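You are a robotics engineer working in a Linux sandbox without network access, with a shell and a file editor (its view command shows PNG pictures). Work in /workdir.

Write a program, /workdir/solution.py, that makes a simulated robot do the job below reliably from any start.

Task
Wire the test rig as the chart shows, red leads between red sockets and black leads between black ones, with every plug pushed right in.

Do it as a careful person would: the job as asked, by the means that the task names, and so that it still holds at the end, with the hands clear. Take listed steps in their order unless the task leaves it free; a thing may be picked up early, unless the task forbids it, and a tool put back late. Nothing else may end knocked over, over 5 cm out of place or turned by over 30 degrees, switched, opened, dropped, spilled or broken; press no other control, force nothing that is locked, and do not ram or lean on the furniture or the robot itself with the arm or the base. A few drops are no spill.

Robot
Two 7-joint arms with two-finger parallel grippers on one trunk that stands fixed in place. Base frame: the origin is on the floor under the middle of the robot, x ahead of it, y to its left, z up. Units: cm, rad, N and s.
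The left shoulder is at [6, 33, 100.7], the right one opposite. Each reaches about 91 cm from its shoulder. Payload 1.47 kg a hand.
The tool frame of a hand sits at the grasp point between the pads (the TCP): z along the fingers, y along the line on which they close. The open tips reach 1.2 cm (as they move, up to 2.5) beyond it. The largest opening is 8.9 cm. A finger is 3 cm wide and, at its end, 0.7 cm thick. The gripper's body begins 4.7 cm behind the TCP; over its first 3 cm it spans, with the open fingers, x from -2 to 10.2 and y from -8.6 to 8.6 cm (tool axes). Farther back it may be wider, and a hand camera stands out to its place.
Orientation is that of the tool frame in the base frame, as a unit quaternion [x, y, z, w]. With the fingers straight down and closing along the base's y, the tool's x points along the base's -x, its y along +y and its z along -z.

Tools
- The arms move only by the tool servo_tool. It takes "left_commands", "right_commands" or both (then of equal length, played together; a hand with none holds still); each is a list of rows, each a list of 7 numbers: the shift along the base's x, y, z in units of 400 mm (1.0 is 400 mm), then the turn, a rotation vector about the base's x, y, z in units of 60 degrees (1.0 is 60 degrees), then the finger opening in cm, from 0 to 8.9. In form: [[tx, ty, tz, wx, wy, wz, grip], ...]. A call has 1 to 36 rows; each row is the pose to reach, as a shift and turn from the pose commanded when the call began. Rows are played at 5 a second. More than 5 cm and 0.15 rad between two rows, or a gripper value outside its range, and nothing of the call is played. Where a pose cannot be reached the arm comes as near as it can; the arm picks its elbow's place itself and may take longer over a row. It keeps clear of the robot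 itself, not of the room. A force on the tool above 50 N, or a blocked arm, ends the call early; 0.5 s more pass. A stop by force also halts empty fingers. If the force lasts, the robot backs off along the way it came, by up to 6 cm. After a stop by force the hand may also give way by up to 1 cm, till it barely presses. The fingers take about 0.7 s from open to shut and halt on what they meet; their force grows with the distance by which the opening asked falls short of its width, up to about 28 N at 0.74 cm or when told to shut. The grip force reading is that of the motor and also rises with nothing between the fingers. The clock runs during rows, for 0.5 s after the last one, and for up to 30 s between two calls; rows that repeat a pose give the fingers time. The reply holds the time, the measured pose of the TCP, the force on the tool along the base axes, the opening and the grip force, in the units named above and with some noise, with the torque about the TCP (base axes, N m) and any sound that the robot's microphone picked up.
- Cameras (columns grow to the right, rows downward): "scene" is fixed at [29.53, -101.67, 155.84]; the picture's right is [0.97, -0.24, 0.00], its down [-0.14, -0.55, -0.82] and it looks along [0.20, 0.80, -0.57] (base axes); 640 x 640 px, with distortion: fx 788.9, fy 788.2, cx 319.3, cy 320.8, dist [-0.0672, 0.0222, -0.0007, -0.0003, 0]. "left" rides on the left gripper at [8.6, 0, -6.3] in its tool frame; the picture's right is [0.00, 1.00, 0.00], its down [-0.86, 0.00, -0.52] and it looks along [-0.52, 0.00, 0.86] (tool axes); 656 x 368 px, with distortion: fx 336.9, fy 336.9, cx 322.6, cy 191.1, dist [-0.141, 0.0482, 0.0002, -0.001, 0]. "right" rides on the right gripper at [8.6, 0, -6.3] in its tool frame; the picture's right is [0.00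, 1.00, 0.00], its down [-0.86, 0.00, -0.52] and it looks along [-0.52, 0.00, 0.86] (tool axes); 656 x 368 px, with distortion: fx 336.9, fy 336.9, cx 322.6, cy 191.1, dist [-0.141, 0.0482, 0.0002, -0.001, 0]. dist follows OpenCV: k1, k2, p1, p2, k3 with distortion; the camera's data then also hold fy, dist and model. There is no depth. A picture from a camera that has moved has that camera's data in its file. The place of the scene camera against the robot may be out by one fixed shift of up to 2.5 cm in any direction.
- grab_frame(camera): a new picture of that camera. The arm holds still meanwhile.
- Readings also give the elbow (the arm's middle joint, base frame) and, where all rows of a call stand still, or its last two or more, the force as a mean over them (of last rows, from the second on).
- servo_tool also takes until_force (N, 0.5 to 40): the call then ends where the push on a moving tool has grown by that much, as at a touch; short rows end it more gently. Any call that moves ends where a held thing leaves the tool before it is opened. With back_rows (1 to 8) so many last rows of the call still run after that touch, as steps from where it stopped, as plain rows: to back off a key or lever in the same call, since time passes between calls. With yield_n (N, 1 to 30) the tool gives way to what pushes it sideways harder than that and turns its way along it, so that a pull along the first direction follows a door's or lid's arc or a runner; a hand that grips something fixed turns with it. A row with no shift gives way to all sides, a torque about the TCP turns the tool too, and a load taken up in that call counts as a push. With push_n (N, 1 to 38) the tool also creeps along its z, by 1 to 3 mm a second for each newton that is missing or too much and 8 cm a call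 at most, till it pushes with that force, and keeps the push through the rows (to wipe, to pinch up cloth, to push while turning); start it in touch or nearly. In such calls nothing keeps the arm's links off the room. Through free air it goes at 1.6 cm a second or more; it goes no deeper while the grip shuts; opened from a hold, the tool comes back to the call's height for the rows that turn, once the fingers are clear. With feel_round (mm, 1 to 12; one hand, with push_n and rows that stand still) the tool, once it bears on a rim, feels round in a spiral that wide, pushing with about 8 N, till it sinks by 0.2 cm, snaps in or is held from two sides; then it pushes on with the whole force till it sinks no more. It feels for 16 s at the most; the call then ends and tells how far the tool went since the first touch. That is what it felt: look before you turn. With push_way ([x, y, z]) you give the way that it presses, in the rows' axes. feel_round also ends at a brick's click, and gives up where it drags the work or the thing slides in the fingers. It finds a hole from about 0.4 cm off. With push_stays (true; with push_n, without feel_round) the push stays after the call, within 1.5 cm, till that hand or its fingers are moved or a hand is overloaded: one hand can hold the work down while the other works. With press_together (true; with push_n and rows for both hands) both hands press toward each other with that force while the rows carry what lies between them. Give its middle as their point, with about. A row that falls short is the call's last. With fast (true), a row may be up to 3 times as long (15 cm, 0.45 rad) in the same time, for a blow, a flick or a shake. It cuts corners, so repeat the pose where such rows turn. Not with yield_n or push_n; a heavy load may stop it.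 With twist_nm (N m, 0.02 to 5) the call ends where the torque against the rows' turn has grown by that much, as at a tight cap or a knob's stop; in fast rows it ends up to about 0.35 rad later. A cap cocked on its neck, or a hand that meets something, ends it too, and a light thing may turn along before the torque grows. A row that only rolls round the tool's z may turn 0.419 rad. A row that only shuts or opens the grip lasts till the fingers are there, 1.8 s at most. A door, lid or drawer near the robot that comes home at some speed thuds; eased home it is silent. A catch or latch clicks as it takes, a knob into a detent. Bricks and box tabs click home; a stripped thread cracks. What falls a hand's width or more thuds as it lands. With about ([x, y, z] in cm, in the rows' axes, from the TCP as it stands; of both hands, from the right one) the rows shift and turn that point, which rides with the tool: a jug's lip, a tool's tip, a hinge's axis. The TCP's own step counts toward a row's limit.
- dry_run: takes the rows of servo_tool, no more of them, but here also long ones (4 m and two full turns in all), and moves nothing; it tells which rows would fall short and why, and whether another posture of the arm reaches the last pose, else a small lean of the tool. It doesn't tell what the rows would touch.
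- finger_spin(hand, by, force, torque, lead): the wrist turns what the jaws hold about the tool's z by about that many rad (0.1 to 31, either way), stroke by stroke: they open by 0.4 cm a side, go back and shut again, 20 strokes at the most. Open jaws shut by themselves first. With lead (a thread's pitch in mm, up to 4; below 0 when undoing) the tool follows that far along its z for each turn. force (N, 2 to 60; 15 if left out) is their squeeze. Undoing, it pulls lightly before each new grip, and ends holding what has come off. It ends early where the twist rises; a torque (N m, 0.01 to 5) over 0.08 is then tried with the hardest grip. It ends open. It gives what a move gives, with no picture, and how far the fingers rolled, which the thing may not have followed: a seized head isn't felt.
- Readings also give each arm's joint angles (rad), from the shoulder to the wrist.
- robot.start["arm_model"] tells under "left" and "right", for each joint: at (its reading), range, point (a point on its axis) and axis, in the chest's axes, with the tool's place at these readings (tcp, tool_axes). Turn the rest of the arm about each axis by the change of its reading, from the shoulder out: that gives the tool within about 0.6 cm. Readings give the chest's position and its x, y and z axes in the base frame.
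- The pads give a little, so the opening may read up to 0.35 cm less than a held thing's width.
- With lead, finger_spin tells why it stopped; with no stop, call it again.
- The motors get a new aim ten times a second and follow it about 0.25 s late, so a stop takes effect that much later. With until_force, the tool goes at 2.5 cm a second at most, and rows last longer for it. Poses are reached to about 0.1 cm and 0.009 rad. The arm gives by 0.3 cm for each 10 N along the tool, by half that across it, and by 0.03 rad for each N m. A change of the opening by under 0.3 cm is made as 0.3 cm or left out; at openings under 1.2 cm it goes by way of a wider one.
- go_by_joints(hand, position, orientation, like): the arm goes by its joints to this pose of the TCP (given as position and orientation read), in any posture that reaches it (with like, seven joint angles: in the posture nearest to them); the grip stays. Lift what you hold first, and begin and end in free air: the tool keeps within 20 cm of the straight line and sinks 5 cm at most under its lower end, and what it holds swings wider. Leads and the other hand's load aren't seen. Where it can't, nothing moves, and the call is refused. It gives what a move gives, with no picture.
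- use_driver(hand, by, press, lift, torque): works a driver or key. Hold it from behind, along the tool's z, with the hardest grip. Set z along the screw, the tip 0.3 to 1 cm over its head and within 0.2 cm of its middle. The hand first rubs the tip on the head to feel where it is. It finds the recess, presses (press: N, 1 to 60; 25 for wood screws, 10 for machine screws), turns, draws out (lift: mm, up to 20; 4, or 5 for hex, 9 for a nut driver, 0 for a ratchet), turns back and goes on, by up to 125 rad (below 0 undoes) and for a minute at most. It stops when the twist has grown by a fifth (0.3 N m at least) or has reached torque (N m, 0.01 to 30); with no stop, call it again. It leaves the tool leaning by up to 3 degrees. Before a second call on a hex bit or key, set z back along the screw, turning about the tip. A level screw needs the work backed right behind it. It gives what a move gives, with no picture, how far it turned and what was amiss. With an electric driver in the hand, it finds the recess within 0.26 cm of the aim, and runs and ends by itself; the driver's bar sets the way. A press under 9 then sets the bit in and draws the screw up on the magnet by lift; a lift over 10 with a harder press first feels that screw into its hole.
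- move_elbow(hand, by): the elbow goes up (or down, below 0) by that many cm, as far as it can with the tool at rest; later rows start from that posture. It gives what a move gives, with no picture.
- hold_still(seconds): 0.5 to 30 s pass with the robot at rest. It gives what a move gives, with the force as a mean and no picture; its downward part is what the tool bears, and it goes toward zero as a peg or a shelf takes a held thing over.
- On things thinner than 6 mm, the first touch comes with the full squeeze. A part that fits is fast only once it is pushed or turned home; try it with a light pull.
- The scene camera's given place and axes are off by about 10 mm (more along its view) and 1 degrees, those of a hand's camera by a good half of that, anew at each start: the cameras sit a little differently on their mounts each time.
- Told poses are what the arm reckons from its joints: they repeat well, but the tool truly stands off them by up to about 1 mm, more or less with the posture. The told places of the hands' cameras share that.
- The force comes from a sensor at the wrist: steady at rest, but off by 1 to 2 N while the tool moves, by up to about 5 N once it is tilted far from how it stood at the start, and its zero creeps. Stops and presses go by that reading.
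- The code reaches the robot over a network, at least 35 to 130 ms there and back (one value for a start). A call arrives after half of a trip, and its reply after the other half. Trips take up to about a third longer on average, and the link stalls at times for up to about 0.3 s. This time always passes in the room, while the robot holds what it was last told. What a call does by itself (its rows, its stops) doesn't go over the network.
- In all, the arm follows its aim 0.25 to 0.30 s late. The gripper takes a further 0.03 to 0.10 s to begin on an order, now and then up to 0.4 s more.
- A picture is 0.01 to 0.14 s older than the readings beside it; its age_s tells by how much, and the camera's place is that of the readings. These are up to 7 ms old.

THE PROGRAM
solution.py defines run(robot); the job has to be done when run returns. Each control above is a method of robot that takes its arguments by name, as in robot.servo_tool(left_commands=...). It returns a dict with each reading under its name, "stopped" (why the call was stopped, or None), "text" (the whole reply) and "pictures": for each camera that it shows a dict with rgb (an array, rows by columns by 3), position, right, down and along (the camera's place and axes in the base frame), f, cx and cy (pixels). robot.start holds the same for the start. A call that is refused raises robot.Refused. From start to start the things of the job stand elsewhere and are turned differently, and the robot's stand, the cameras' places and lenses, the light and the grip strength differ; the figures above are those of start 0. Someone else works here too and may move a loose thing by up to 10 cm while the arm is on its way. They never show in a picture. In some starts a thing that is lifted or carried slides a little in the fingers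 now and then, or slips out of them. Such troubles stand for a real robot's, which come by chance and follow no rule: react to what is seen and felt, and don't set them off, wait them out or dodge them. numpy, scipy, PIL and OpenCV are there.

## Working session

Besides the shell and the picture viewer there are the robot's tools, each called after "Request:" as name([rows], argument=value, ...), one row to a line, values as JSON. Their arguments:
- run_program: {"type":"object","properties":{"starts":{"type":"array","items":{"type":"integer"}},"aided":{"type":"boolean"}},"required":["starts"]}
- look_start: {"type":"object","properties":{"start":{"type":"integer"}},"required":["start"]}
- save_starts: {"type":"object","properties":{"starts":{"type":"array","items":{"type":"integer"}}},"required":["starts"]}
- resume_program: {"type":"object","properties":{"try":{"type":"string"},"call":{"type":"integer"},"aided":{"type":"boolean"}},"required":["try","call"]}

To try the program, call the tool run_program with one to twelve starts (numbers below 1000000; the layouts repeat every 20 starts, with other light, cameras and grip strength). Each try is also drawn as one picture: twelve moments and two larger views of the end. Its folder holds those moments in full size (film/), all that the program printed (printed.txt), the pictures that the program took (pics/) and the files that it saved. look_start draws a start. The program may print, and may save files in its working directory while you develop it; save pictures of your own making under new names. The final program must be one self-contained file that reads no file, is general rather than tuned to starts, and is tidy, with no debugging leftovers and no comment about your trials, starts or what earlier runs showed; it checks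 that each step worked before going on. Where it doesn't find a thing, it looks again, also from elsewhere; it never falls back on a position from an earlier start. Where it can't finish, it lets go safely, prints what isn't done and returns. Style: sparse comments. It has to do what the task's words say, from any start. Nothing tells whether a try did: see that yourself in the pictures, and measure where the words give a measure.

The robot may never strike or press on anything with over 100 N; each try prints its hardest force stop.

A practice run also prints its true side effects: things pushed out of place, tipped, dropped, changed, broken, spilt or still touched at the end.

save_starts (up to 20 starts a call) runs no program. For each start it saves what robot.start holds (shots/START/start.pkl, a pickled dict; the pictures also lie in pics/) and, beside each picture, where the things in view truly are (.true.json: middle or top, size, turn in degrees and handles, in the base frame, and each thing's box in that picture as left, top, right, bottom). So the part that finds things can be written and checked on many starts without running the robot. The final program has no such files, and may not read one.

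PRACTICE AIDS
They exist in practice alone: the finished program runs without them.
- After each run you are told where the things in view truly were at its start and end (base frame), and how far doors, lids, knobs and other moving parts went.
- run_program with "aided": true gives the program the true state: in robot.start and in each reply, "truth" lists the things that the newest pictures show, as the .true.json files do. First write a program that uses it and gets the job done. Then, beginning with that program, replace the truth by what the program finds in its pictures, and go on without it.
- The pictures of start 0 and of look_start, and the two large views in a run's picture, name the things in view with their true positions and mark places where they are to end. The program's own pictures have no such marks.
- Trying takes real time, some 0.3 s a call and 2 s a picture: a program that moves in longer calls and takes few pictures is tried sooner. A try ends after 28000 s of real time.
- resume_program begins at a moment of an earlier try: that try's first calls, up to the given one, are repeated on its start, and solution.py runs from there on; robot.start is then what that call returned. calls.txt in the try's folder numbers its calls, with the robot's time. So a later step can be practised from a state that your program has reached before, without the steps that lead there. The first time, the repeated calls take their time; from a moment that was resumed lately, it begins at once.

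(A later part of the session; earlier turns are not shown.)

```bash
cd /workdir; wc -l src/*.py; cat src/80_job.py
```

```text
    88 src/10_geometry.py
   100 src/20_kinematics.py
    85 src/30_camera.py
   100 src/40_sockets.py
   180 src/50_world.py
   258 src/55_leads.py
   228 src/57_pairing.py
   250 src/60_arm.py
   382 src/70_plan.py
   525 src/80_job.py
  2196 total
# ---------------------------------------------------------------- the job

MAX_SETBACKS = 18


class Job:
    def __init__(self, robot):
        self.robot, self.readings, self.heard_snap = robot, dict(robot.start), False
        self.world = World()
        self.arms = {hand: Arm(self, hand) for hand in HANDS}
        self.left, self.right = self.arms["left"], self.arms["right"]
        self.left.other, self.right.other = self.right, self.left
        # Until the wall has been seen, only the room that the left arm already takes is known to be free.
        self.world.wall = float(max((self.left.kin.balls(self.left.q, WIDE)[0, :, 1] + BALL_RADII).max(), 47.0))
        self.leads = {colour: Leads(colour, self.world) for colour in COLOURS}
        self.setbacks = {task: 0 for task in itertools.product(CHART[::-1], COLOURS)}
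        self.busy, self.task, self.focus = self.left, next(iter(self.setbacks)), 0.0
        self.failed, self.doubts, self.searches, self.shifts = [], [], 0, 0

    def call(self, name, **arguments):
        reply = getattr(self.robot, name)(**arguments)
        self.readings.update(reply)
        self.heard_snap |= any(line.startswith("heard") and "snap" in line for line in reply["text"].splitlines())
        return reply

    def use(self, arm):
        arm.other.park()
        self.busy = arm
        return arm

    def arm_choices(self):
        return sorted(((arm, 0.4 * (arm is not self.busy) + arm.mishaps) for arm in self.arms.values()),
                      key=lambda choice: choice[1])

    def plugs(self):
        return [plug for leads in self.leads.values() for plug in leads.loose + list(leads.seated.values())]

    def middle(self, link):
        return np.mean([self.world.sockets[key][1] for key in itertools.product(link, COLOURS)])

    # ------------------------------------------------------------ looking

    def look_round(self, y, variant=0, arm=None):
        """Four pictures of the sockets and the bench before them, round one place along the row."""
        world = self.world
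        dx, dy = ((0, 0), (4, -11), (-4, 11), (-9, 0), (9, 0), (0, -24), (0, 24))[variant % 7]
        y = min(y + dy, world.wall - 27)
        if arm is None:
            arm = self.busy if abs(y - self.busy.kin.shoulder[1]) < 42 else self.busy.other
        self.use(arm).set_grip(WIDE)
        side = 1 if arm.pose[0][1] > y else -1
        views = [arm.look_from([world.row + dx - back, y + side * aside, world.bench + 37],
                               [world.row + dx - aim, y + side * aside * 0.7, world.bench])
                 for back, aim, aside in ((20, 10, 9), (4, 11, 9), (4, 11, -9), (20, 12, -9))]
        return [view for view in views if view is not None]

    def find_sockets(self):
        """Find the sockets and calibrate both hand cameras on them; returns the pictures taken."""
        world, top = self.world, self.world.bench + 6.7
        views = [View(self.robot.start["pictures"][hand], arm.mount, hand, arm.grip) for hand, arm in self.arms.items()]
        first = [view.at_height(pixels, top)[0, 0] for view in views for pixels in find_pairs(view, top)]
        if first:
            world.row = float(np.median(first))
        for arm in self.arms.values():
            arm.move(np.r_[arm.pose[0][:2], max(arm.pose[0][2], top + 26)], grip=WIDE)
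        for variant in range(6):
            views += self.look_round(-16, variant, self.right) + self.look_round(22, variant, self.left)
            pairs = match_pairs(views, top)
            if len(pairs) == len(PORTS):
                break
            world.row = float(np.median([places[0, 0] for places, _ in pairs])) if pairs else 45.0 + 7 * variant
            views = views[-8:] if len(pairs) > len(PORTS) else views
        else:
            raise Trouble(f"{len(pairs)} socket pairs were found instead of {len(PORTS)}.")
        sockets, sightings = {}, []
        for port, (places, seen) in zip(PORTS, pairs):
            for k, colour in enumerate(COLOURS):
                sockets[port, colour] = places[k]
                sightings += [(view, (port, colour), pixels[k]) for view, pixels in seen]
        adjust(sockets, sightings, {hand: arm.mount for hand, arm in self.arms.items()})
        for view in views:
            view.place(view.mount)
        world.set_rig(sockets, views)
        return views

    def survey(self):
        world, views = self.world, self.find_sockets()
        amplifier = world.units[0]
        world.wall = max(world.wall, amplifier.middle[1] + amplifier.high[1])
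        wall = find_wall(views, world)
        if wall is None:
            view = self.left.look_from([world.row - 14, world.wall - 18, world.bench + 37],
                                       [world.row - 14, world.wall - 5, world.bench])
            wall = view and find_wall([view], world)
        if wall is not None:
            world.wall = wall - 0.5
        dev("survey", self, wall)
        self.take_in(views)

    def take_in(self, views):
        if len(views) < 2:
            return
        self.world.track(views, self.world.units)
        for view in views:
            add_maps(view, self.world)
        for leads in self.leads.values():
            leads.update(views)
        cords = [plug.cord for plug in self.plugs() if plug.port and plug.cord is not None]
        self.world.arches = np.concatenate([np.zeros((0, 3))] + cords)
        for red, black in itertools.product(*(self.leads[colour].free_leads() for colour in COLOURS)):
            if red[0].cord is not None and black[0].cord is not None:
                votes = lies_over(views, self.world, red[0].cord, black[0].cord)
                if votes:
                    top, bottom = (red, black) if votes > 0 else (black, red)
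                    for plug in top + bottom:
                        plug.under = (plug.under - set(bottom)) | (set(top) if plug in bottom else set())
        dev("seen", self, views)

    # ------------------------------------------------------------ handling a plug

    def look_closer(self, arm, plug, grasp):
        """Check from close by that the plug is still there, and refine its place."""
        views = [arm.look()]
        if arm.move(grasp.p + 3.5 * grasp.retreat, grasp.R, until_force=4):
            raise Trouble("something is in the way over a plug")
        views.append(arm.look())
        for view in views:
            add_maps(view, self.world)
        near = fit_plug(views, self.world, plug.colour, plug.centre, plug.axis, 0.4)
        dev("near", plug, near)
        if near is None and grasp.kind == "ends":
            return
        if near is None or not plug.refine(near, views[1].p, self.world.bench):
            self.doubts.append(plug.centre)
            self.leads[plug.colour].forget(plug)
            raise Trouble("a plug is no longer where it was seen")
        grasp.follow(plug)

    def close_on(self, arm, grasp):
        room = min(grasp.tip_room(self.world), 0.45 if grasp.kind == "ends" else 1.0)
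        feel = room < 0.7 and grasp.retreat[2] > 0.8
        way = interpolate([arm.pose, (grasp.p + 2.2 * grasp.retreat, grasp.R), (grasp.p + 0.9 * grasp.retreat, grasp.R)])
        way += interpolate([way[-1], (grasp.p - (room + 0.35) * feel * grasp.retreat, grasp.R)], 0.25)
        touched = arm.play(way, until_force=3)
        short = (arm.pose[0] - grasp.p) @ grasp.retreat
        dev("touch", touched, short, room, feel)
        if touched and short > grasp.slack:
            raise Trouble("the fingers met something on their way to a plug")
        if touched or feel:
            arm.move(arm.pose[0] + (0.08 if touched else 0.2) * grasp.retreat)
        arm.set_grip(0)
        if not grasp.holds(arm.width):
            raise Trouble(f"the fingers closed to {arm.width:.1f} cm, which is not the width of the {grasp.kind}")
        grasp.settle(arm.pose)

    def take(self, plug, plan):
        arm, grasp = self.use(plan.arm), plan.grasp
        arm.set_grip(grasp.opening)
        if not arm.take_posture(plan.posture):
            arm.mishaps += 0.5
            arm.bad_postures.append(plan.posture)
            raise Trouble("the arm found no way to a plug")
        standing = grasp.kind != "cord" and self.world.socket_under(plug) is not None
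        try:
            if grasp.kind != "cord" and not standing:
                self.look_closer(arm, plug, grasp)
            self.close_on(arm, grasp)
        except Trouble:
            self.failed.append((grasp.p, grasp.R))
            self.let_go(arm, grasp)
            raise
        if standing:
            arm.move(arm.pose[0] + 2 * UP, step=0.4, until_force=14)

    def let_go(self, arm, grasp):
        arm.set_grip(grasp.opening)
        p, R = arm.pose
        if p[2] < self.world.bench + 12:
            arm.move(p + 5 * unit(UP - 2 * R[:, 2]), until_force=5)

    def route_to_bench(self, arm, grasp, plug, aim):
        others = [other for other in self.plugs() if other not in (plug, plug.mate)]
        if plug.mate is not None:
            others.append(Plug(plug.colour, plug.mate.centre, plug.mate.axis))
            others[-1].cord = None if plug.mate.cord is None else plug.mate.cord[:18]
        clutter = clutter_near(plug, others, self.world.bench, arm.pose[0], 45)
        anchor = next((end for end in (plug, plug.mate) if end is not None and end.port), None)
        routes = ways_to_bench(self.world, grasp, arm.pose, clutter, anchor, aim)[:120]
        safe = (route for route in routes if arm.end_of(interpolate([arm.pose] + route), 0.1) is not None)
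        return next((route for route in itertools.islice(safe, 6) if arm.can_follow(route)), None)

    def lay_down(self, arm, grasp, plug, aim=None, way_back=()):
        """Put what the hand holds down on open bench, going as far along `way_back` as that needs."""
        for waypoint in [None, *way_back]:
            if waypoint is not None:
                arm.feel_through([waypoint], 6)
            if arm.width < 0.1:
                break
            route = self.route_to_bench(arm, grasp, plug, aim)
            dev("lay", route and route[-1][0])
            if route is not None and not arm.feel_through(route, 6):
                break
        if arm.width > 0.1:
            p, R = arm.pose
            drop = min((p + R @ grasp.centre)[2] - PIN_R, lowest_finger((p, R)) - 0.15) - self.world.bench
            way = interpolate([(p, R), (p - drop * UP, R)], 0.25)
            while len(way) > 1 and arm.end_of(way, -1) is None:
                way.pop()
            arm.play(way, until_force=3)
            if grasp.kind != "cord":
                plug.centre, plug.axis = arm.pose[0] + arm.pose[1] @ grasp.centre, arm.pose[1] @ grasp.axis
        self.let_go(arm, grasp)

    def line_up(self, arm, grasp, key, yaw, least_clarity):
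        """Measure the held plug and the hole in one picture; returns the hole's place and whether it is in sight."""
        for _ in range(4):
            if not grasp.holds(arm.width):
                raise Trouble("a plug slipped out of the fingers")
            view, before, socket = arm.look(), grasp.tip, self.world.sockets[key]
            centre, axis, clear = fit_held(view, arm.pose, grasp.centre, grasp.axis)
            tilt = np.arccos(min(1.0, axis @ grasp.axis))
            hole, plain = find_hole(view, socket)
            dev("held", centre - grasp.centre, axis, tilt, clear, hole - socket, plain)
            if clear.sum() < least_clarity + 2 * tilt:
                centre, axis, tilt = grasp.centre, grasp.axis, 0.0
            grasp.centre, grasp.axis = centre, axis
            moved = plain < 0.75 and self.world.track([view], [self.world.unit_of(key)])
            if norm(grasp.tip - before) < 0.25 and tilt < 0.1 and not moved:
                return (socket, False) if plain < 0.75 else (hole, True)
            way = [grasp.hover(self.world.sockets[key], yaw), grasp.over(self.world.sockets[key], yaw, -PIN_L)]
            if tilt >= 0.1 and not (-0.1 < axis[2] < 0.55 and arm.end_of(interpolate([arm.pose] + way), -0.5) is not None):
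                raise Trouble("a plug has turned too far in the fingers")
            if arm.feel_through(way[:1]):
                raise Trouble("the hand met something over a socket")
        raise Trouble("the plug does not stay still in the fingers")

    def regrip(self, arm, grasp, hole, depth):
        """Take a fresh hold, well clear of the top, of a plug that stands part way in its socket."""
        arm.set_grip(RELEASE)
        p, R = arm.pose
        centre = np.r_[(p + R @ grasp.tip)[:2], hole[2] - min(depth, PIN_L - 0.3) + REACH]
        arm.move(p + max(0.2, hole[2] + 1.0 - lowest_finger(arm.pose)) * UP)
        arm.set_grip(0)
        p, R = arm.pose
        grasp.centre, grasp.axis = (centre - p) @ R * [1, 0, 1], unit(-UP @ R * [1, 0, 1])
        if not grasp.holds(arm.width):
            raise Trouble("the fingers missed a plug that stands in its socket")

    def push_home(self, arm, grasp, hole, yaw):
        """Lower the pin into the hole and push; returns how deep it went, and whether it snapped in."""
        # Coming down the line of sight makes up for the one thing that the picture can't tell.
        way = interpolate([arm.pose, grasp.sighting(hole, yaw, 2.0), grasp.sighting(hole, yaw, 0.7)], 1.0)
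        way += interpolate([way[-1], grasp.sighting(hole, yaw, 0.05), grasp.over(hole, yaw, -PIN_L - 0.4)], 0.2)
        self.heard_snap = False
        arm.play(way, until_force=4)
        dev("first", arm.pose[0] - grasp.over(hole, yaw, 0)[0])
        if grasp.depth(arm.pose, hole) > -0.6:
            arm.play([arm.pose] * 8, push_n=22, push_way=(-UP).tolist(), feel_round=5,
                     about=(arm.pose[1] @ grasp.tip + PIN_L / 2 * UP).tolist())
        dev("pushed", arm, grasp.depth(arm.pose, hole), self.heard_snap)
        return grasp.depth(arm.pose, hole), self.heard_snap

    def sweep(self, arm, grasp, key, yaw, angle):
        """Brush cords off a socket with the tip of the pin; one under the barrel keeps the plug from going home."""
        floor, R = np.inf, arm.pose[1]
        for start, end in strokes(self.world, grasp, key, yaw, angle):
            if not arm.feel_through([(start + 2 * UP, R), (start + 0.7 * UP, R)], 4):
                arm.move(start - 0.5 * UP, step=0.15, until_force=2.5)
                floor = min(floor, arm.pose[0][2])
                line = [(np.r_[p[:2], floor], R) for p in (start + 0.6 * unit(end - start), end)]
                arm.play(interpolate([arm.pose] + line, 0.45), until_force=3)
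                dev("stroke", end - start, floor - start[2], norm(arm.pose[0] - start))
                # Rising from the stroke's end could hook a cord that the fingers have slid under.
                arm.move(np.r_[start[:2], floor + 0.3], step=1.0, until_force=6)
            arm.feel_through([(start + 2 * UP, R)])

    def insert(self, arm, grasp, key, yaw):
        for attempt, angle in enumerate((0, 0.8, -0.5, None)):
            hole, in_sight = self.line_up(arm, grasp, key, yaw, 0.9 if attempt % 2 else 1.25)
            depth, snapped = self.push_home(arm, grasp, hole, yaw)
            if depth > 0.7:
                if snapped:
                    return
                self.regrip(arm, grasp, hole, depth)
            arm.move(arm.pose[0] + (2 + np.clip(depth, -1, PIN_L)) * UP, step=0.5, until_force=14)
            if angle is not None and (depth > 0.7 or not in_sight):
                self.sweep(arm, grasp, key, yaw, angle)
            if arm.feel_through([grasp.hover(self.world.sockets[key], yaw)]):
                break
        raise Trouble("a plug did not go home")

    def draw_out(self, arm, grasp, plug, slack):
        """If the held plug was held back by a cord that is caught under a unit, pull that cord free."""
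        snag, held = find_snag(self.world, plug), arm.pose[1] @ grasp.centre
        anchor = plug.mate if plug.mate is not None and plug.mate.port else None
        dev("snag", snag, arm.force_at_stop - slack)
        # A pull on the longer leg would jam the other plug against the unit.
        if snag is None or arm.width < 0.1 or (anchor is None and snag.leg > CORD_LENGTH / 2):
            return
        back, pulls = snag.spot - arm.pose[0] - held, [np.inf]
        if (arm.force_at_stop - slack) @ unit(back) < 1.5:
            return
        for length in np.arange(max(norm(back), 13), CORD_LENGTH, 3):
            place = snag.foot + length * snag.way
            line = interpolate([arm.pose, (place - held, arm.pose[1])], 1.0)
            if anchor is not None and norm(place - anchor.tail) > CORD_LENGTH - 3:
                break
            if arm.end_of(line) is None or arm.play(line, until_force=12):
                break
            pulls.append(norm(arm.force - slack))
            dev("drawn", length, pulls[-1])
            if pulls[-1] > 17 or (len(pulls) > 3 and max(pulls[-2:]) < 2.5):
                break

    def choose_way(self, arm, grasp, key):
        """The best way on from where the arm now stands that its controller, too, can follow."""
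        ways = ways_to_socket(self.world, grasp, key)
        if ways:
            paths = [interpolate([arm.pose] + way.route + way.finish, 5.0, 0.2) for way in ways]
            cost = simulate(arm, [arm.q] * len(ways), paths) + [way.cost for way in ways]
            for i in np.argsort(cost)[:8]:
                dev("way", cost[i], ways[i].yaw, len(ways[i].route))
                if np.isfinite(cost[i]) and arm.can_follow(ways[i].route + ways[i].finish[:2]):
                    return ways[i]
        return None

    def plug_in(self, plug, port, plan):
        arm, grasp, key = plan.arm, plan.grasp, (port, plug.colour)
        dev("plan", plug, port, plan)
        self.take(plug, plan)
        way, way_back, slack = self.choose_way(arm, grasp, key), [], arm.force
        try:
            if way is None:
                arm.bad_postures.append(plan.posture)
                raise Trouble("the arm has no way from a plug to its socket")
            for waypoint in way.route:
                stopped = arm.feel_through([waypoint])
                if stopped:
                    arm.mishaps += 0.5
                    self.draw_out(arm, grasp, plug, slack)
                    raise Trouble(f"a plug could not be carried to its socket ({stopped})")
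                way_back.insert(0, waypoint)
            self.insert(arm, grasp, key, way.yaw)
        except Trouble:
            self.failed.append((grasp.p, grasp.R))
            self.lay_down(arm, grasp, plug, self.handy_place(port), way_back or grasp.way_back())
            raise
        self.leads[plug.colour].seat(plug, port)
        arm.set_grip(RELEASE)
        arm.feel_through(way_out(arm.pose, way.yaw), 4)
        self.failed, self.searches, self.shifts = [], 0, 0
        for arm in self.arms.values():
            arm.mishaps, arm.bad_postures = 0, []

    def handy_place(self, port):
        """Where along the bench a plug for this port is best laid; near the shoulders, only the middle is handy."""
        socket = self.world.sockets[port, "red"]
        return socket[1] * (0.4 if socket[0] < 56 else 0.7)

    # ------------------------------------------------------------ the order of work

    def grasps_of(self, plug, least_contact=1.0):
        return barrel_grasps(self.world, plug, self.plugs(), self.failed, least_contact)

    def plan_insertion(self, plug, port):
        grasps = self.grasps_of(plug)[:4]
        for lean in (0.28, 0.4):
            grasps += barrel_grasps(self.world, plug, self.plugs(), self.failed, 0.9, [lean])[:1]
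        return best_plan(self.arm_choices(), cheapest(grasps),
                         lambda grasp: ways_to_socket(self.world, grasp, (port, plug.colour)))

    def plan_shift(self, plug):
        """How to draw a plug into the open by any hold; of a seated plug, its lead's loose end."""
        near = (self.world, plug, self.plugs(), self.failed)
        grasps = cord_grasps(*near)[:4]
        if not plug.port:
            grasps += self.grasps_of(plug, 0.6)[:2] + end_grasps(*near)[:6]
            if plug.mate is not None and plug.mate.port:
                grasps += cord_grasps(self.world, plug.mate, *near[2:])[:2]
        return best_plan(self.arm_choices(), cheapest(grasps),
                         lambda grasp: [Way(0, 0, [(grasp.p + 2 * grasp.retreat, grasp.R)],
                                            [(grasp.p + 3 * grasp.retreat + 5 * UP, grasp.R)])])

    def shift(self, plug, plan, aim=None):
        dev("shift", plug, plan)
        self.shifts += 1
        self.take(plug, plan)
        self.lay_down(plan.arm, plan.grasp, plug, aim, plan.grasp.way_back())
        if plan.grasp.kind == "cord":
            self.leads[plug.colour].forget(plug.mate if plug.port else plug)

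    def advance(self, choices):
        """Take the best of (cost, link, plug, port): put the plug in, or first move it to where it can be taken."""
        best, shift_plans = (np.inf,), {}
        for cost, link, plug, port in sorted(choices, key=lambda choice: choice[0]):
            if best[0] < cost + 1.5:
                break
            plan = self.plan_insertion(plug, port)
            dev("option", cost, plug, port, plan)
            if plan is not None and cost + plan.cost < best[0]:
                best = (cost + plan.cost, link, plug, port, plan, False)
            strain = 6.5 if plan is None else plan.cost - plan.grasp.cost
            cost += 1.3 + 1.5 * min(self.shifts, 2) + min(strain, 6.5)
            if cost < best[0] and plug not in shift_plans:
                plan = shift_plans[plug] = self.plan_shift(plug)
                if plan is not None and cost + plan.grasp.cost < best[0]:
                    best = (cost + plan.grasp.cost, link, plug, port, plan, True)
        if len(best) == 1:
            self.doubts += [plug.centre for plug in shift_plans]
            raise Missing("no way was found to take a plug")
        _, link, plug, port, plan, shift_first = best
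        self.task, self.focus = (link, plug.colour), 0.5 * (plug.centre[1] + self.middle(link))
        if shift_first:
            out_of_reach = plan.grasp.kind == "barrel" and self.world.rig_distance(plug.centre) > 3
            aim = self.handy_place(port) if out_of_reach or self.shifts else None
            self.focus = plug.centre[1] - 4 if aim is None else 0.5 * (aim + plug.centre[1])
            self.setbacks[self.task] += 0.5
            self.shift(plug, plan, aim)
        else:
            self.plug_in(plug, port, plan)

    def finish_lead(self, link, end):
        self.task, self.focus = (link, end.colour), self.middle(link) + 4
        if end.mate is not None and (end.surety > 0.7 or self.searches > 2):
            self.advance([(0, link, end.mate, PARTNER[end.port])])
            return
        plan = self.plan_shift(end) if self.searches and self.searches % 2 == 0 else None
        if plan is None:
            raise Missing(f"the other end of a {end.colour} lead was not found")
        self.searches += 1
        self.setbacks[self.task] += 1
        self.shift(end, plan)

    def beginnings(self, leads):
        """Ways to begin a lead of one colour, as (cost, link, plug, port)."""
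        world = self.world
        links = [link for link in CHART if not any(port in leads.seated for port in link)]
        groups = leads.free_leads()

        def doubt(group):
            return 4 * (len(group) == 1) + sum(8 * max(0, 0.8 - plug.score)
                                               + sum(norm(plug.centre - spot) < 1.5 for spot in self.doubts)
                                               for plug in group)

        def misfit(link, group):
            return (np.mean([plug.centre[1] for plug in group]) - self.middle(link) - 10) ** 2 + 1000 * doubt(group)

        count = min(len(links), len(groups))
        matches = min((list(zip(some, others)) for some in itertools.combinations(links, count)
                       for others in itertools.permutations(groups, count)),
                      key=lambda match: sum(misfit(*pair) for pair in match))
        for link, group in matches:
            setbacks = self.setbacks[link, leads.colour]
            gaps = [float(world.rig_distance(plug.centre)) for plug in group]
            covered = any(top.port is None for plug in group for top in plug.under)
            # From right to left, the finished leads hang clear of the plugs that are still to be taken.
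            cost = 2.5 * CHART[::-1].index(link) + 4 * covered + 0.08 * min(*gaps, 15) + 0.3 * setbacks + doubt(group)
            # Close to the shoulder, a hand reaches OUT only from the right, so the red plug has to go in first.
            if "OUT" in link and leads.colour == "black" and "OUT" not in self.leads["red"].seated:
                cost += 3 + 4 * (world.sockets["OUT", "red"][0] < 56)
            snags = [find_snag(world, plug) for plug in group]
            caught = [snag is not None and snag.vanishes and snag.leg < CORD_LENGTH / 2 for snag in snags]
            for plug, gap, short in zip(group, gaps, caught) if setbacks < MAX_SETBACKS else ():
                later = 0.5 * (gap > min(gaps)) + 8 * (any(caught) and not short)
                if plug.mate is not None:
                    # The cord will draw the second plug toward the rig.
                    drawn = Plug(plug.colour, plug.mate.centre + 2.5 * AHEAD, plug.mate.axis)
                    later += min([3.2] + [grasp.cost for grasp in barrel_grasps(world, drawn, [], [])])
                yield cost + later, link, plug, link[1]
                yield cost + later + 1.2, link, plug, link[0]

    def undone(self):
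        return [(link, colour) for link, colour in self.setbacks
                if not all(port in self.leads[colour].seated for port in link)]

    def to_do(self):
        return [task for task in self.undone() if self.setbacks[task] < MAX_SETBACKS]

    def step(self):
        for link, colour in self.to_do():
            for port in link:
                if port in self.leads[colour].seated:
                    return self.finish_lead(link, self.leads[colour].seated[port])
        self.task = self.to_do()[0]
        self.focus = self.middle(self.task[0]) + 6
        choices = [choice for leads in self.leads.values() for choice in self.beginnings(leads)]
        if not choices:
            raise Missing("no free lead was found")
        return self.advance(choices)

    def withdraw(self):
        for arm in (self.busy, self.busy.other):
            arm.set_grip(max(arm.grip, RELEASE))
            arm.get_clear()
            arm.park()

    def work(self):
        self.survey()
        while self.to_do():
            variant = 0
            try:
                self.step()
            except Trouble as trouble:
                print(f"{'-'.join(self.task[0])}, {self.task[1]}: {trouble}")
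                self.setbacks[self.task] += 1
                if isinstance(trouble, Missing):
                    self.searches += 1
                    variant = self.searches - 1
            self.busy.get_clear()
            self.take_in(self.look_round(self.focus, variant))
            if not self.to_do():
                for link in CHART[::2]:
                    self.take_in(self.look_round(self.middle(link)))


def run(robot):
    job = Job(robot)
    try:
        job.work()
    except (Trouble, robot.Refused) as trouble:
        print(trouble)
    finally:
        job.withdraw()
    for link, colour in job.undone():
        print(f"Not done: the {colour} lead from {link[0]} to {link[1]}.")
```

```bash
cd /workdir; cat src/70_plan.py
```

```text
# ---------------------------------------------------------------- planning

LOOK_HEIGHT, SHOULDER_ROOM = 11.0, 0.4
REACH = BARREL_L / 2 + PIN_L
WIDTHS = {"barrel": (1.05, 1.45), "ends": (2.2, 3.1), "cord": (0.1, 0.8)}


class Grasp:
    """A pinch on a plug's barrel, its ends or its cord. `centre` and `axis` of what is held are in the tool frame.

    `slack` is how far short of its pose the hand may stop and still take hold.
    """

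    def __init__(self, kind, centre, axis, p, R, retreat, opening, slack):
        self.kind, self.p, self.R, self.retreat, self.opening, self.slack = kind, p, R, retreat, opening, slack
        self.centre, self.axis = (centre - p) @ R, axis @ R
        self.cost, self.trail = 0.0, 0.0

    @property
    def tip(self):
        return self.centre + REACH * self.axis

    def holds(self, width):
        return WIDTHS[self.kind][0] < width < WIDTHS[self.kind][1]

    def follow(self, plug):
        """Go along with the plug to its newly measured place."""
        change = turn(np.cross(self.R @ self.axis, plug.axis))
        self.R, self.retreat = change @ self.R, change @ self.retreat
        self.p = plug.centre - self.R @ self.centre

    def settle(self, pose):
        """The fingers have closed at this pose and drawn the thing between them."""
        centre = self.p + self.R @ self.centre
        self.p, self.R = pose
        self.centre = (centre - self.p) @ self.R * [1, 0, 1]

    def way_back(self):
        return [(self.p + length * self.retreat, self.R) for length in (5, LOOK_HEIGHT)]

    def contact(self):
        """The length of the barrel that lies between the pads."""
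        line = self.centre + np.linspace(-0.5, 0.5, 28)[:, None] * BARREL_L * self.axis
        return BARREL_L * np.mean((np.abs(line[:, 0]) < FINGER_HALF) & (line[:, 2] < FINGER_TIP - 0.03))

    def tip_room(self, world):
        """How much farther the fingertips could go before they touch the bench or a unit."""
        tips = self.p + np.array([[x, side * (self.opening / 2 + y), FINGER_TIP] for x in (-1.5, 0, 1.5)
                                  for side in (-1, 1) for y in (0, 0.7)]) @ self.R.T
        depths = np.arange(-0.3, 1.0, 0.03)
        tips = tips - depths[:, None, None] * self.retreat
        free = np.minimum(world.bench_distance(tips), world.rig_distance(tips)).min(1) > 0
        return depths[-1 if free.all() else free.argmin()]

    def over(self, place, yaw, height):
        """The tool pose that has the pin upright, its tip `height` over a place."""
        R = frame(-UP, heading(yaw)) @ frame(self.axis, UP).T
        return place + height * UP - R @ self.tip, R

    def sighting(self, place, yaw, height):
        """The pose with the pin upright and its tip `height` up the camera's line of sight to a place."""
        p, R = self.over(place, yaw, 0)
        ray = R @ (self.tip - CAMERA_PLACE)
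        return p + ray * height / ray[2], R

    def hover(self, socket, yaw):
        """The pose that shows the hole between the pin's tip and the picture's lower edge."""
        _, down, along = (self.tip - CAMERA_PLACE) @ CAMERA_AXES
        return self.sighting(socket + np.clip(18 * (0.49 - down / along), 0.8, 1.6) * heading(yaw), yaw, 3.0)

    def depth(self, pose, hole):
        return hole[2] - (pose[0] + pose[1] @ self.tip)[2]

    def lying(self, place, yaw):
        """The tool pose that has the held thing level at a place, with the hand over it."""
        R = frame(heading(yaw), -UP) @ frame(self.axis, UP).T
        return place - R @ self.centre, R


def way_in(axis, roll):
    return turn(axis * roll) @ frame(axis, 1e-3 * AHEAD - UP)[:, 0]


def side_grasp(kind, centre, axis, roll, lean, opening, depth):
    """The hand leans toward the cord, the fingers just short of the barrel's shoulder and `depth` past its axis."""
    inward = way_in(axis, roll)
    R = frame(np.cos(lean) * inward + np.sin(lean) * axis, -axis)
    along = BARREL_L / 2 - SHOULDER_ROOM - FINGER_TIP * np.sin(lean) - FINGER_HALF * np.cos(lean)
    inset = depth - FINGER_TIP * np.cos(lean) - FINGER_HALF * np.sin(lean)
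    return Grasp(kind, centre, axis, centre + along * axis + inset * inward, R, -inward, opening, max(depth - 0.12, 0.2))


def end_grasp(plug, roll, side, offset):
    """The fingertips rest on the pin and the sleeve; this needs no room beside the plug."""
    inward = way_in(plug.axis, roll)
    R = frame(inward, side * np.cross(plug.axis, inward))
    p = plug.centre - (FINGER_TIP + SLEEVE_R) * inward + offset * R[:, 0]
    return Grasp("ends", plug.centre, plug.axis, p, R, -inward, 4.2, 0.25)


def hand_distance(points, opening):
    """From points in the tool frame to the hand."""
    folded = np.concatenate([points[..., :1], np.abs(points[..., 1:2]) - opening / 2, points[..., 2:]], -1)
    balls = hand_balls(opening)
    balls = balls[balls[:, 2] < -1]
    return np.min([box_distance(folded, (-FINGER_HALF, 0, -0.8), (FINGER_HALF, 0.7, FINGER_TIP)),
                   box_distance(folded, (-0.7, 0, -1.8), (0.7, 1.35, 1.8)),
                   (norm(points[..., None, :] - balls[:, :3]) - balls[:, 3]).min(-1)], 0)


def lowest_finger(pose):
    corners = np.array([[x, 0, z] for x in (-FINGER_HALF, FINGER_HALF) for z in (-0.8, FINGER_TIP)])
    return (pose[0] + corners @ pose[1].T)[:, 2].min()


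def hand_room(world, poses, opening):
    """The least room between the hand and fixed things, but for that under the fingertips."""
    balls = hand_balls(opening)
    centres = np.array([p + balls[:, :3] @ R.T for p, R in poses])
    surfaces = np.minimum(world.rig_distance(centres), world.bench_distance(centres)) + 0.6 * (balls[:, 2] > 1.5)
    return (np.minimum(surfaces, world.upright_distance(centres)) - balls[:, 3]).min()


def clutter_near(plug, plugs, bench, spot, reach=18):
    """Rows of (x, y, z, radius, harm) for the plugs and cords round a spot on a plug or its cord."""
    rows = [np.zeros((0, 5))]
    for other in plugs:
        if other is not plug or norm(spot - plug.centre) > 3:
            line = other.centre + np.outer([-2, -0.8, -0.4, 0, 0.4, 0.8, 1.8, 2.4, 2.8], other.axis)
            rows.append(np.c_[line, [0.3] + [BARREL_R] * 5 + [PIN_R] * 3, [3] + [12] * 5 + [3] * 3])
        if other.cord is not None and len(other.cord) > 1:
            cord = np.r_[other.cord, 0.5 * (other.cord[1:] + other.cord[:-1])]
            if other is plug or other.mate is plug:
                cord = cord[norm(cord - spot) > 2.8]
            low = np.abs(cord[:, 2] - bench) < 0.7
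            cord[low, 2] = bench + 0.2
            rows.append(np.c_[cord, np.full(len(cord), 0.2), np.where(low, 2.5, 1.2)])
    rows = np.concatenate(rows)
    return rows[norm(rows[:, :3] - spot) < reach]


def risk(world, grasp, clutter, failed):
    """What a grasp costs for the things near it and for failures at like poses; infinite if there is no room."""
    way = grasp.p + np.arange(0, 8, 1.3)[:, None] * grasp.retreat
    room = hand_room(world, [(p, grasp.R) for p in way], grasp.opening)
    if room < 0.15 or grasp.tip_room(world) < 0.03:
        return np.inf
    cost = 2.5 * max(0, 0.6 - room)
    cost += sum(2.0 / (1 + (norm(grasp.p - p) + 6 * norm(turn_between(R, grasp.R))) ** 2) for p, R in failed)
    if len(clutter):
        local, margin = (clutter[:, :3] - way[:, None]) @ grasp.R, 0.1 + 1.3 * clutter[:, 3]
        half = grasp.opening / 2
        touched = (margin - hand_distance(local, grasp.opening).min(0)) / 0.4
        caged = (margin - box_distance(local[0], (-1.5, -half, -4.7), (1.5, half, FINGER_TIP))) / 0.4
        cost += max((clutter[:, 4] * np.clip(touched, 0, 1)).max(),
                    (np.maximum(clutter[:, 4], 3.5) * np.clip(caged, 0, 1)).max())
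    return cost


def rolls_about(axis, lying):
    if lying:
        return np.array([0, 0.1, -0.1, 0.18, -0.18, 0.26, -0.26])
    return np.arange(-5, 7) * np.pi / 6 if abs(axis[2]) > 0.5 else np.arange(-4, 5) * 0.3


def cheapest(grasps):
    return sorted((grasp for grasp in grasps if np.isfinite(grasp.cost)), key=lambda grasp: grasp.cost)


def barrel_grasps(world, plug, plugs, failed, least_contact=1.0, leans=(0.18, 0.09, 0.02, 0.28, 0.4)):
    """Ways to take a plug by its barrel, the cheapest first."""
    clutter = clutter_near(plug, plugs, world.bench, plug.tail)
    lying = abs(plug.centre[2] - world.bench) < 1.3
    styles = [(4 * abs(lean - 0.18) + (2.0 if lying else 0.2) * abs(roll), roll, lean)
              for roll in rolls_about(plug.axis, lying) for lean in leans]
    options = []
    for base, roll, lean in sorted(styles):
        if options and base > options[0].cost + 1.0:
            break
        found = []
        for opening, depth in itertools.product((3.0, 2.4, 1.9), (0.8, 0.57, 0.45, 0.33, 0.22)):
            grasp = side_grasp("barrel", plug.centre, plug.axis, roll, lean, opening, depth)
            contact = grasp.contact()
            grasp.cost = base + 0.4 * (3 - opening) + 1.2 * max(0, 2 - contact) + 2.5 * max(0, 0.57 - depth)
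            if contact >= least_contact and all(other.cost > grasp.cost for other in found):
                grasp.cost += risk(world, grasp, clutter, failed)
                found.append(grasp)
        options = cheapest(options + cheapest(found)[:1])
    return options


def end_grasps(world, plug, plugs, failed):
    if abs(plug.axis[2]) > 0.3:
        return []
    clutter = clutter_near(plug, plugs, world.bench, plug.tail)
    options = []
    for roll, side, offset in itertools.product(np.arange(-4, 5) * 0.12, (1, -1), (0, 0.5, -0.5, 0.9, -0.9, 1.2, -1.2)):
        grasp = end_grasp(plug, roll, side, offset)
        grasp.cost = 0.7 + 0.8 * abs(roll) + 0.7 * offset ** 2 + risk(world, grasp, clutter, failed)
        options.append(grasp)
    return cheapest(options)


def cord_grasps(world, plug, plugs, failed):
    """Ways to pinch the cord that leads from a plug, near its loose end."""
    options = []
    for i in range(3, 0 if plug.cord is None else len(plug.cord) - 2, 2):
        trail = CORD_LENGTH - i * CORD_STEP if plug.port else i * CORD_STEP
        if not 3 < trail < 26:
            continue
        spot, axis = plug.cord[i].copy(), unit(plug.cord[i + 2] - plug.cord[i - 2]) * (1 if plug.port else -1)
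        lying = abs(spot[2] - world.bench) < 0.8
        if lying:
            spot[2], axis = world.bench + 0.2, unit(axis * [1, 1, 0])
        clutter = clutter_near(plug, plugs, world.bench, spot)
        found = []
        for roll, sense in itertools.product([0] if lying else rolls_about(axis, False), (1, -1)):
            grasp = side_grasp("cord", spot, sense * axis, roll, 0, 2.0 if lying else 3.0, 0.14 if lying else 1.0)
            grasp.trail, grasp.axis = trail, sense * grasp.axis
            grasp.cost = 0.8 + 0.15 * trail + 1.5 * (1 - grasp.retreat[2]) + risk(world, grasp, clutter, failed)
            found.append(grasp)
        options += cheapest(found)[:2]
    return cheapest(options)


def carry_route(world, grasp, socket, yaw, swing, front):
    """Waypoints from the grasp to over a socket. They come from the front, which keeps the cord off the rig."""
    hover, R = grasp.hover(socket, yaw)
    high = socket[2] + (7 if grasp.p[0] < min(world.row, socket[0]) - 4 else 13)
    pin = grasp.R @ grasp.axis
    lifted = grasp.p + 3 * (-pin if pin[2] < -0.7 else grasp.retreat)
    raised, before = (np.r_[p[:2], max(high, lifted[2])] for p in (lifted, socket - front * heading(yaw)))
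    route = [(lifted, grasp.R), (raised, grasp.R)]
    if swing:
        route.append((0.6 * raised + 0.4 * before, turn(swing * UP) @ grasp.R))
    return route + [(before, turn(0.4 * turn_between(R, route[-1][1])) @ R), (hover + 1.5 * UP, R), (hover, R)]


def way_out(pose, yaw):
    """Waypoints off a seated plug: back, then fingers down so that no cord stays on them, then up."""
    p, R = pose
    back = p - 2.6 * heading(yaw) + 0.3 * UP
    dipped = turn(0.7 * np.cross(UP, heading(yaw))) @ R
    drawn = back + FINGER_TIP * (R - dipped)[:, 2] - 3.5 * heading(yaw) + 1.5 * UP
    return [(back, R), (drawn, dipped), (drawn - 3 * heading(yaw) + 12 * UP, dipped)]


def strokes(world, grasp, key, yaw, angle):
    """Tool positions (start, end) that draw the pin's tip across a socket and on, as far as there is room."""
    box = world.unit_of(key)
    for way in angle + np.pi * np.array([0, 1, -0.5, 0.5]):
        line = []
        for length in np.arange(-0.8, 4.5, 0.25):
            pose = grasp.over(world.sockets[key] + length * heading(box.yaw + way), yaw, 0)
            if length * np.cos(way) < 3 and hand_room(world, [pose], 2 * BARREL_R) > 0.1:
                line.append(pose[0])
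            elif length > -0.7:
                break
        if len(line) > 11:
            yield line[0], line[-1]


Way = namedtuple("Way", "cost yaw route finish")


def ways_to_socket(world, grasp, key):
    """Ways to carry a held plug to a socket (route), put it in and leave it (finish), the cheapest first."""
    socket, ways = world.sockets[key], []
    for offset in (0, 0.25, -0.25, 0.42, -0.42, 0.6, -0.6, 0.8, -0.8, 1.05):
        yaw = world.unit_of(key).yaw + offset
        seated = grasp.over(socket, yaw, -PIN_L)
        finish = [seated] + way_out(seated, yaw)
        room = hand_room(world, interpolate([grasp.hover(socket, yaw)] + finish[:3], 0.7), RELEASE)
        for swing, front in itertools.product((0, 1.5, -1.5), (13, 6)) if room > 0.1 else ():
            angle = norm(turn_between(turn(swing * UP) @ grasp.R, seated[1]))
            if angle < 2.6 and not (swing and angle > norm(turn_between(grasp.R, seated[1])) - 0.5):
                cost = 1.5 * offset ** 2 + 0.3 * abs(swing) + 3 * max(0, 0.35 - room) + 0.1 * (13 - front)
                ways.append(Way(cost, yaw, carry_route(world, grasp, socket, yaw, swing, front), finish))
    return sorted(ways, key=lambda way: way.cost)


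def ways_to_bench(world, grasp, pose, clutter, anchor, aim):
    """Waypoints from a pose to where the held thing lies on open bench, the best first.

    `anchor` is the lead's seated plug, if it has one; `aim` is the place along the bench to head for, if any.
    """
    p, R = pose
    here, ways = p + R @ grasp.centre, []
    lying = here[2] < world.bench + 3 and here[0] > world.front - 4 and world.rig_distance(here) > 0.5
    high = p[2] + 1.5 if lying else max(p[2] + 2, world.bench + 15 + 0.3 * grasp.trail)
    places = here[1] + np.array([0, 4, -4, 9, -9]) if aim is None else aim + np.array([0, 3, -3, 7, -7, 12, -12])
    for back, y, yaw in itertools.product((8, 10, 12.5, 15, 18), places, np.arange(12) * np.pi / 6):
        place = np.array([world.row - back, min(y, world.wall - 12), world.bench + BARREL_R])
        goal, turned = grasp.lying(place, yaw)
        body = place + np.outer([-1.5, 0, 1.5], heading(yaw))
        cost = (np.where(clutter[:, 4:] < 3, 3.0, 4.2) - norm(clutter[:, None, :3] - body)).max(initial=0)
        cost += 0.2 * lying * max(0, (here - place) @ R @ grasp.axis)
        cost += 0.6 * max(0, 7.5 + 0.6 * grasp.trail - world.rig_distance(place))
        cost += 0.5 * max(0, 30 - place[0]) + 0.6 * (1 - np.sin(yaw)) * (grasp.kind == "barrel")
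        cost += 0.08 * norm(place - here) + (0 if aim is None else 0.2 * abs(y - aim))
        cost += (0.5 if grasp.kind == "barrel" else 1.5) * norm(turn_between(R, turned))
        cost += 2 * lying * (norm(place - here) + 5 * norm(turn_between(R, turned)) < 3)
        if anchor is not None:
            cost += 2 * max(0, norm(place - 2.5 * heading(yaw) - anchor.tail) - CORD_LENGTH + grasp.trail + 7)
        lifted = p + (high - p[2]) * (grasp.retreat if lying else UP)
        crossing = (np.r_[goal[:2], max(high, goal[2] + 1)], turned)
        if lying and world.rig_distance(np.linspace(here, place, 8)).min() < min(3, world.rig_distance(here) - 0.3):
            continue
        ways.append((cost, [(lifted, R), crossing, (goal + UP, turned)]))
    return [route for _, route in sorted(ways, key=lambda way: way[0])]


Snag = namedtuple("Snag", "spot leg vanishes foot way")


def find_snag(world, plug):
    """Where a plug's cord meets the foot of a unit, how long the leg up to there is, and the line to draw it out along.

    A level pull drags the unit along; a steep one, away from its middle, takes its weight off the cord.
    """
    cord = np.zeros((0, 3)) if plug.cord is None else plug.cord
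    near = np.flatnonzero((world.rig_distance(cord) < 1.0) & (cord[:, 2] < world.bench + 1.5))
    if not len(near):
        return None
    vanishes = near[-1] > len(cord) - 8 and len(cord) * CORD_STEP < CORD_LENGTH - 6
    index = near[-1] if vanishes else near[world.rig_distance(cord[near]).argmin()]
    box = min(world.units, key=lambda box: box.distance(cord[index]))
    y = (cord[index] - box.middle) @ box.axes[:, 1]
    corner = min(box.low[1], box.high[1], key=lambda side: abs(side - y))
    if abs(corner - y) < 4:
        y = corner
    elif vanishes:
        y += 12 * np.sign((cord[index] - plug.tail) @ box.axes[:, 1])
    foot = np.clip([-np.inf, y, -np.inf], box.low, box.high)
    outward = box.axes @ unit((2 * foot - box.low - box.high) * [1, 1, 0])
    return Snag(cord[index], index * CORD_STEP, vanishes, box.middle + box.axes @ foot, unit(UP + 0.4 * outward))


def simulate(arm, starts, paths):
    """A cost for each start posture and tool path; infinite where the arm can't follow."""
    length = max(map(len, paths))
    padded = [path + path[-1:] * (length - len(path)) for path in paths]
    positions = np.array([[p for p, _ in path] for path in padded]).swapaxes(0, 1)
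    rotations = np.array([[R for _, R in path] for path in padded]).swapaxes(0, 1)
    Q, ok = arm.kin.follow(np.array(starts), positions, rotations)
    margin = arm.kin.margin(Q).min(0)
    cost = np.full(len(paths), np.inf)
    ok &= margin > 0.06
    if ok.any():
        links, hand, cords = (room.min(0) for room in arm.clearance(Q[:, ok], planning=True))
        travel = np.abs(np.diff(Q[:, ok], axis=0)).sum((0, 2))
        crossing = np.abs(positions[:, ok, 1] - arm.kin.shoulder[1]).max(0) - 45
        strain = (4 * np.maximum(0.45 - margin[ok], 0) + 10 * np.maximum(0.18 - margin[ok], 0) + 0.5 * np.maximum(4 - links, 0) + 0.06 * travel
                  + 0.15 * np.maximum(crossing, 0) + 0.4 * np.clip(0.5 - cords, 0, 3))
        cost[ok] = np.where((links > 0.5) & (hand > 0), strain, np.inf)
    return cost


Plan = namedtuple("Plan", "cost arm posture grasp")


def best_plan(arms, grasps, ways_of):
    """The best arm, posture and grasp; arms are (arm, cost), and ways_of(grasp) lists the ways on."""
    best = Plan(np.inf, None, None, None)
    for grasp in grasps:
        look, ways = (grasp.p + LOOK_HEIGHT * grasp.retreat, grasp.R), None
        for arm, extra in arms:
            base = grasp.cost + extra
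            if best.cost < base + 1.2 or norm(grasp.p - arm.kin.shoulder) > 92:
                continue
            ways = ways_of(grasp) if ways is None else ways
            postures = arm.postures(*look, planning=True)[:10]
            for first in range(0, len(ways) if len(postures) else 0, 8):
                some = [way for way in ways[first:first + 8] if base + way.cost + 1.2 < best.cost]
                if not some:
                    break
                paths = [interpolate([look, (grasp.p, grasp.R)] + way.route + way.finish, 5.0, 0.2) for way in some]
                cost = simulate(arm, np.repeat(postures, len(some), 0), paths * len(postures))
                cost += base + np.tile([way.cost for way in some], len(postures))
                if cost.min() < best.cost:
                    best = Plan(cost.min(), arm, postures[cost.argmin() // len(some)], grasp)
    return best if best.arm else None
```

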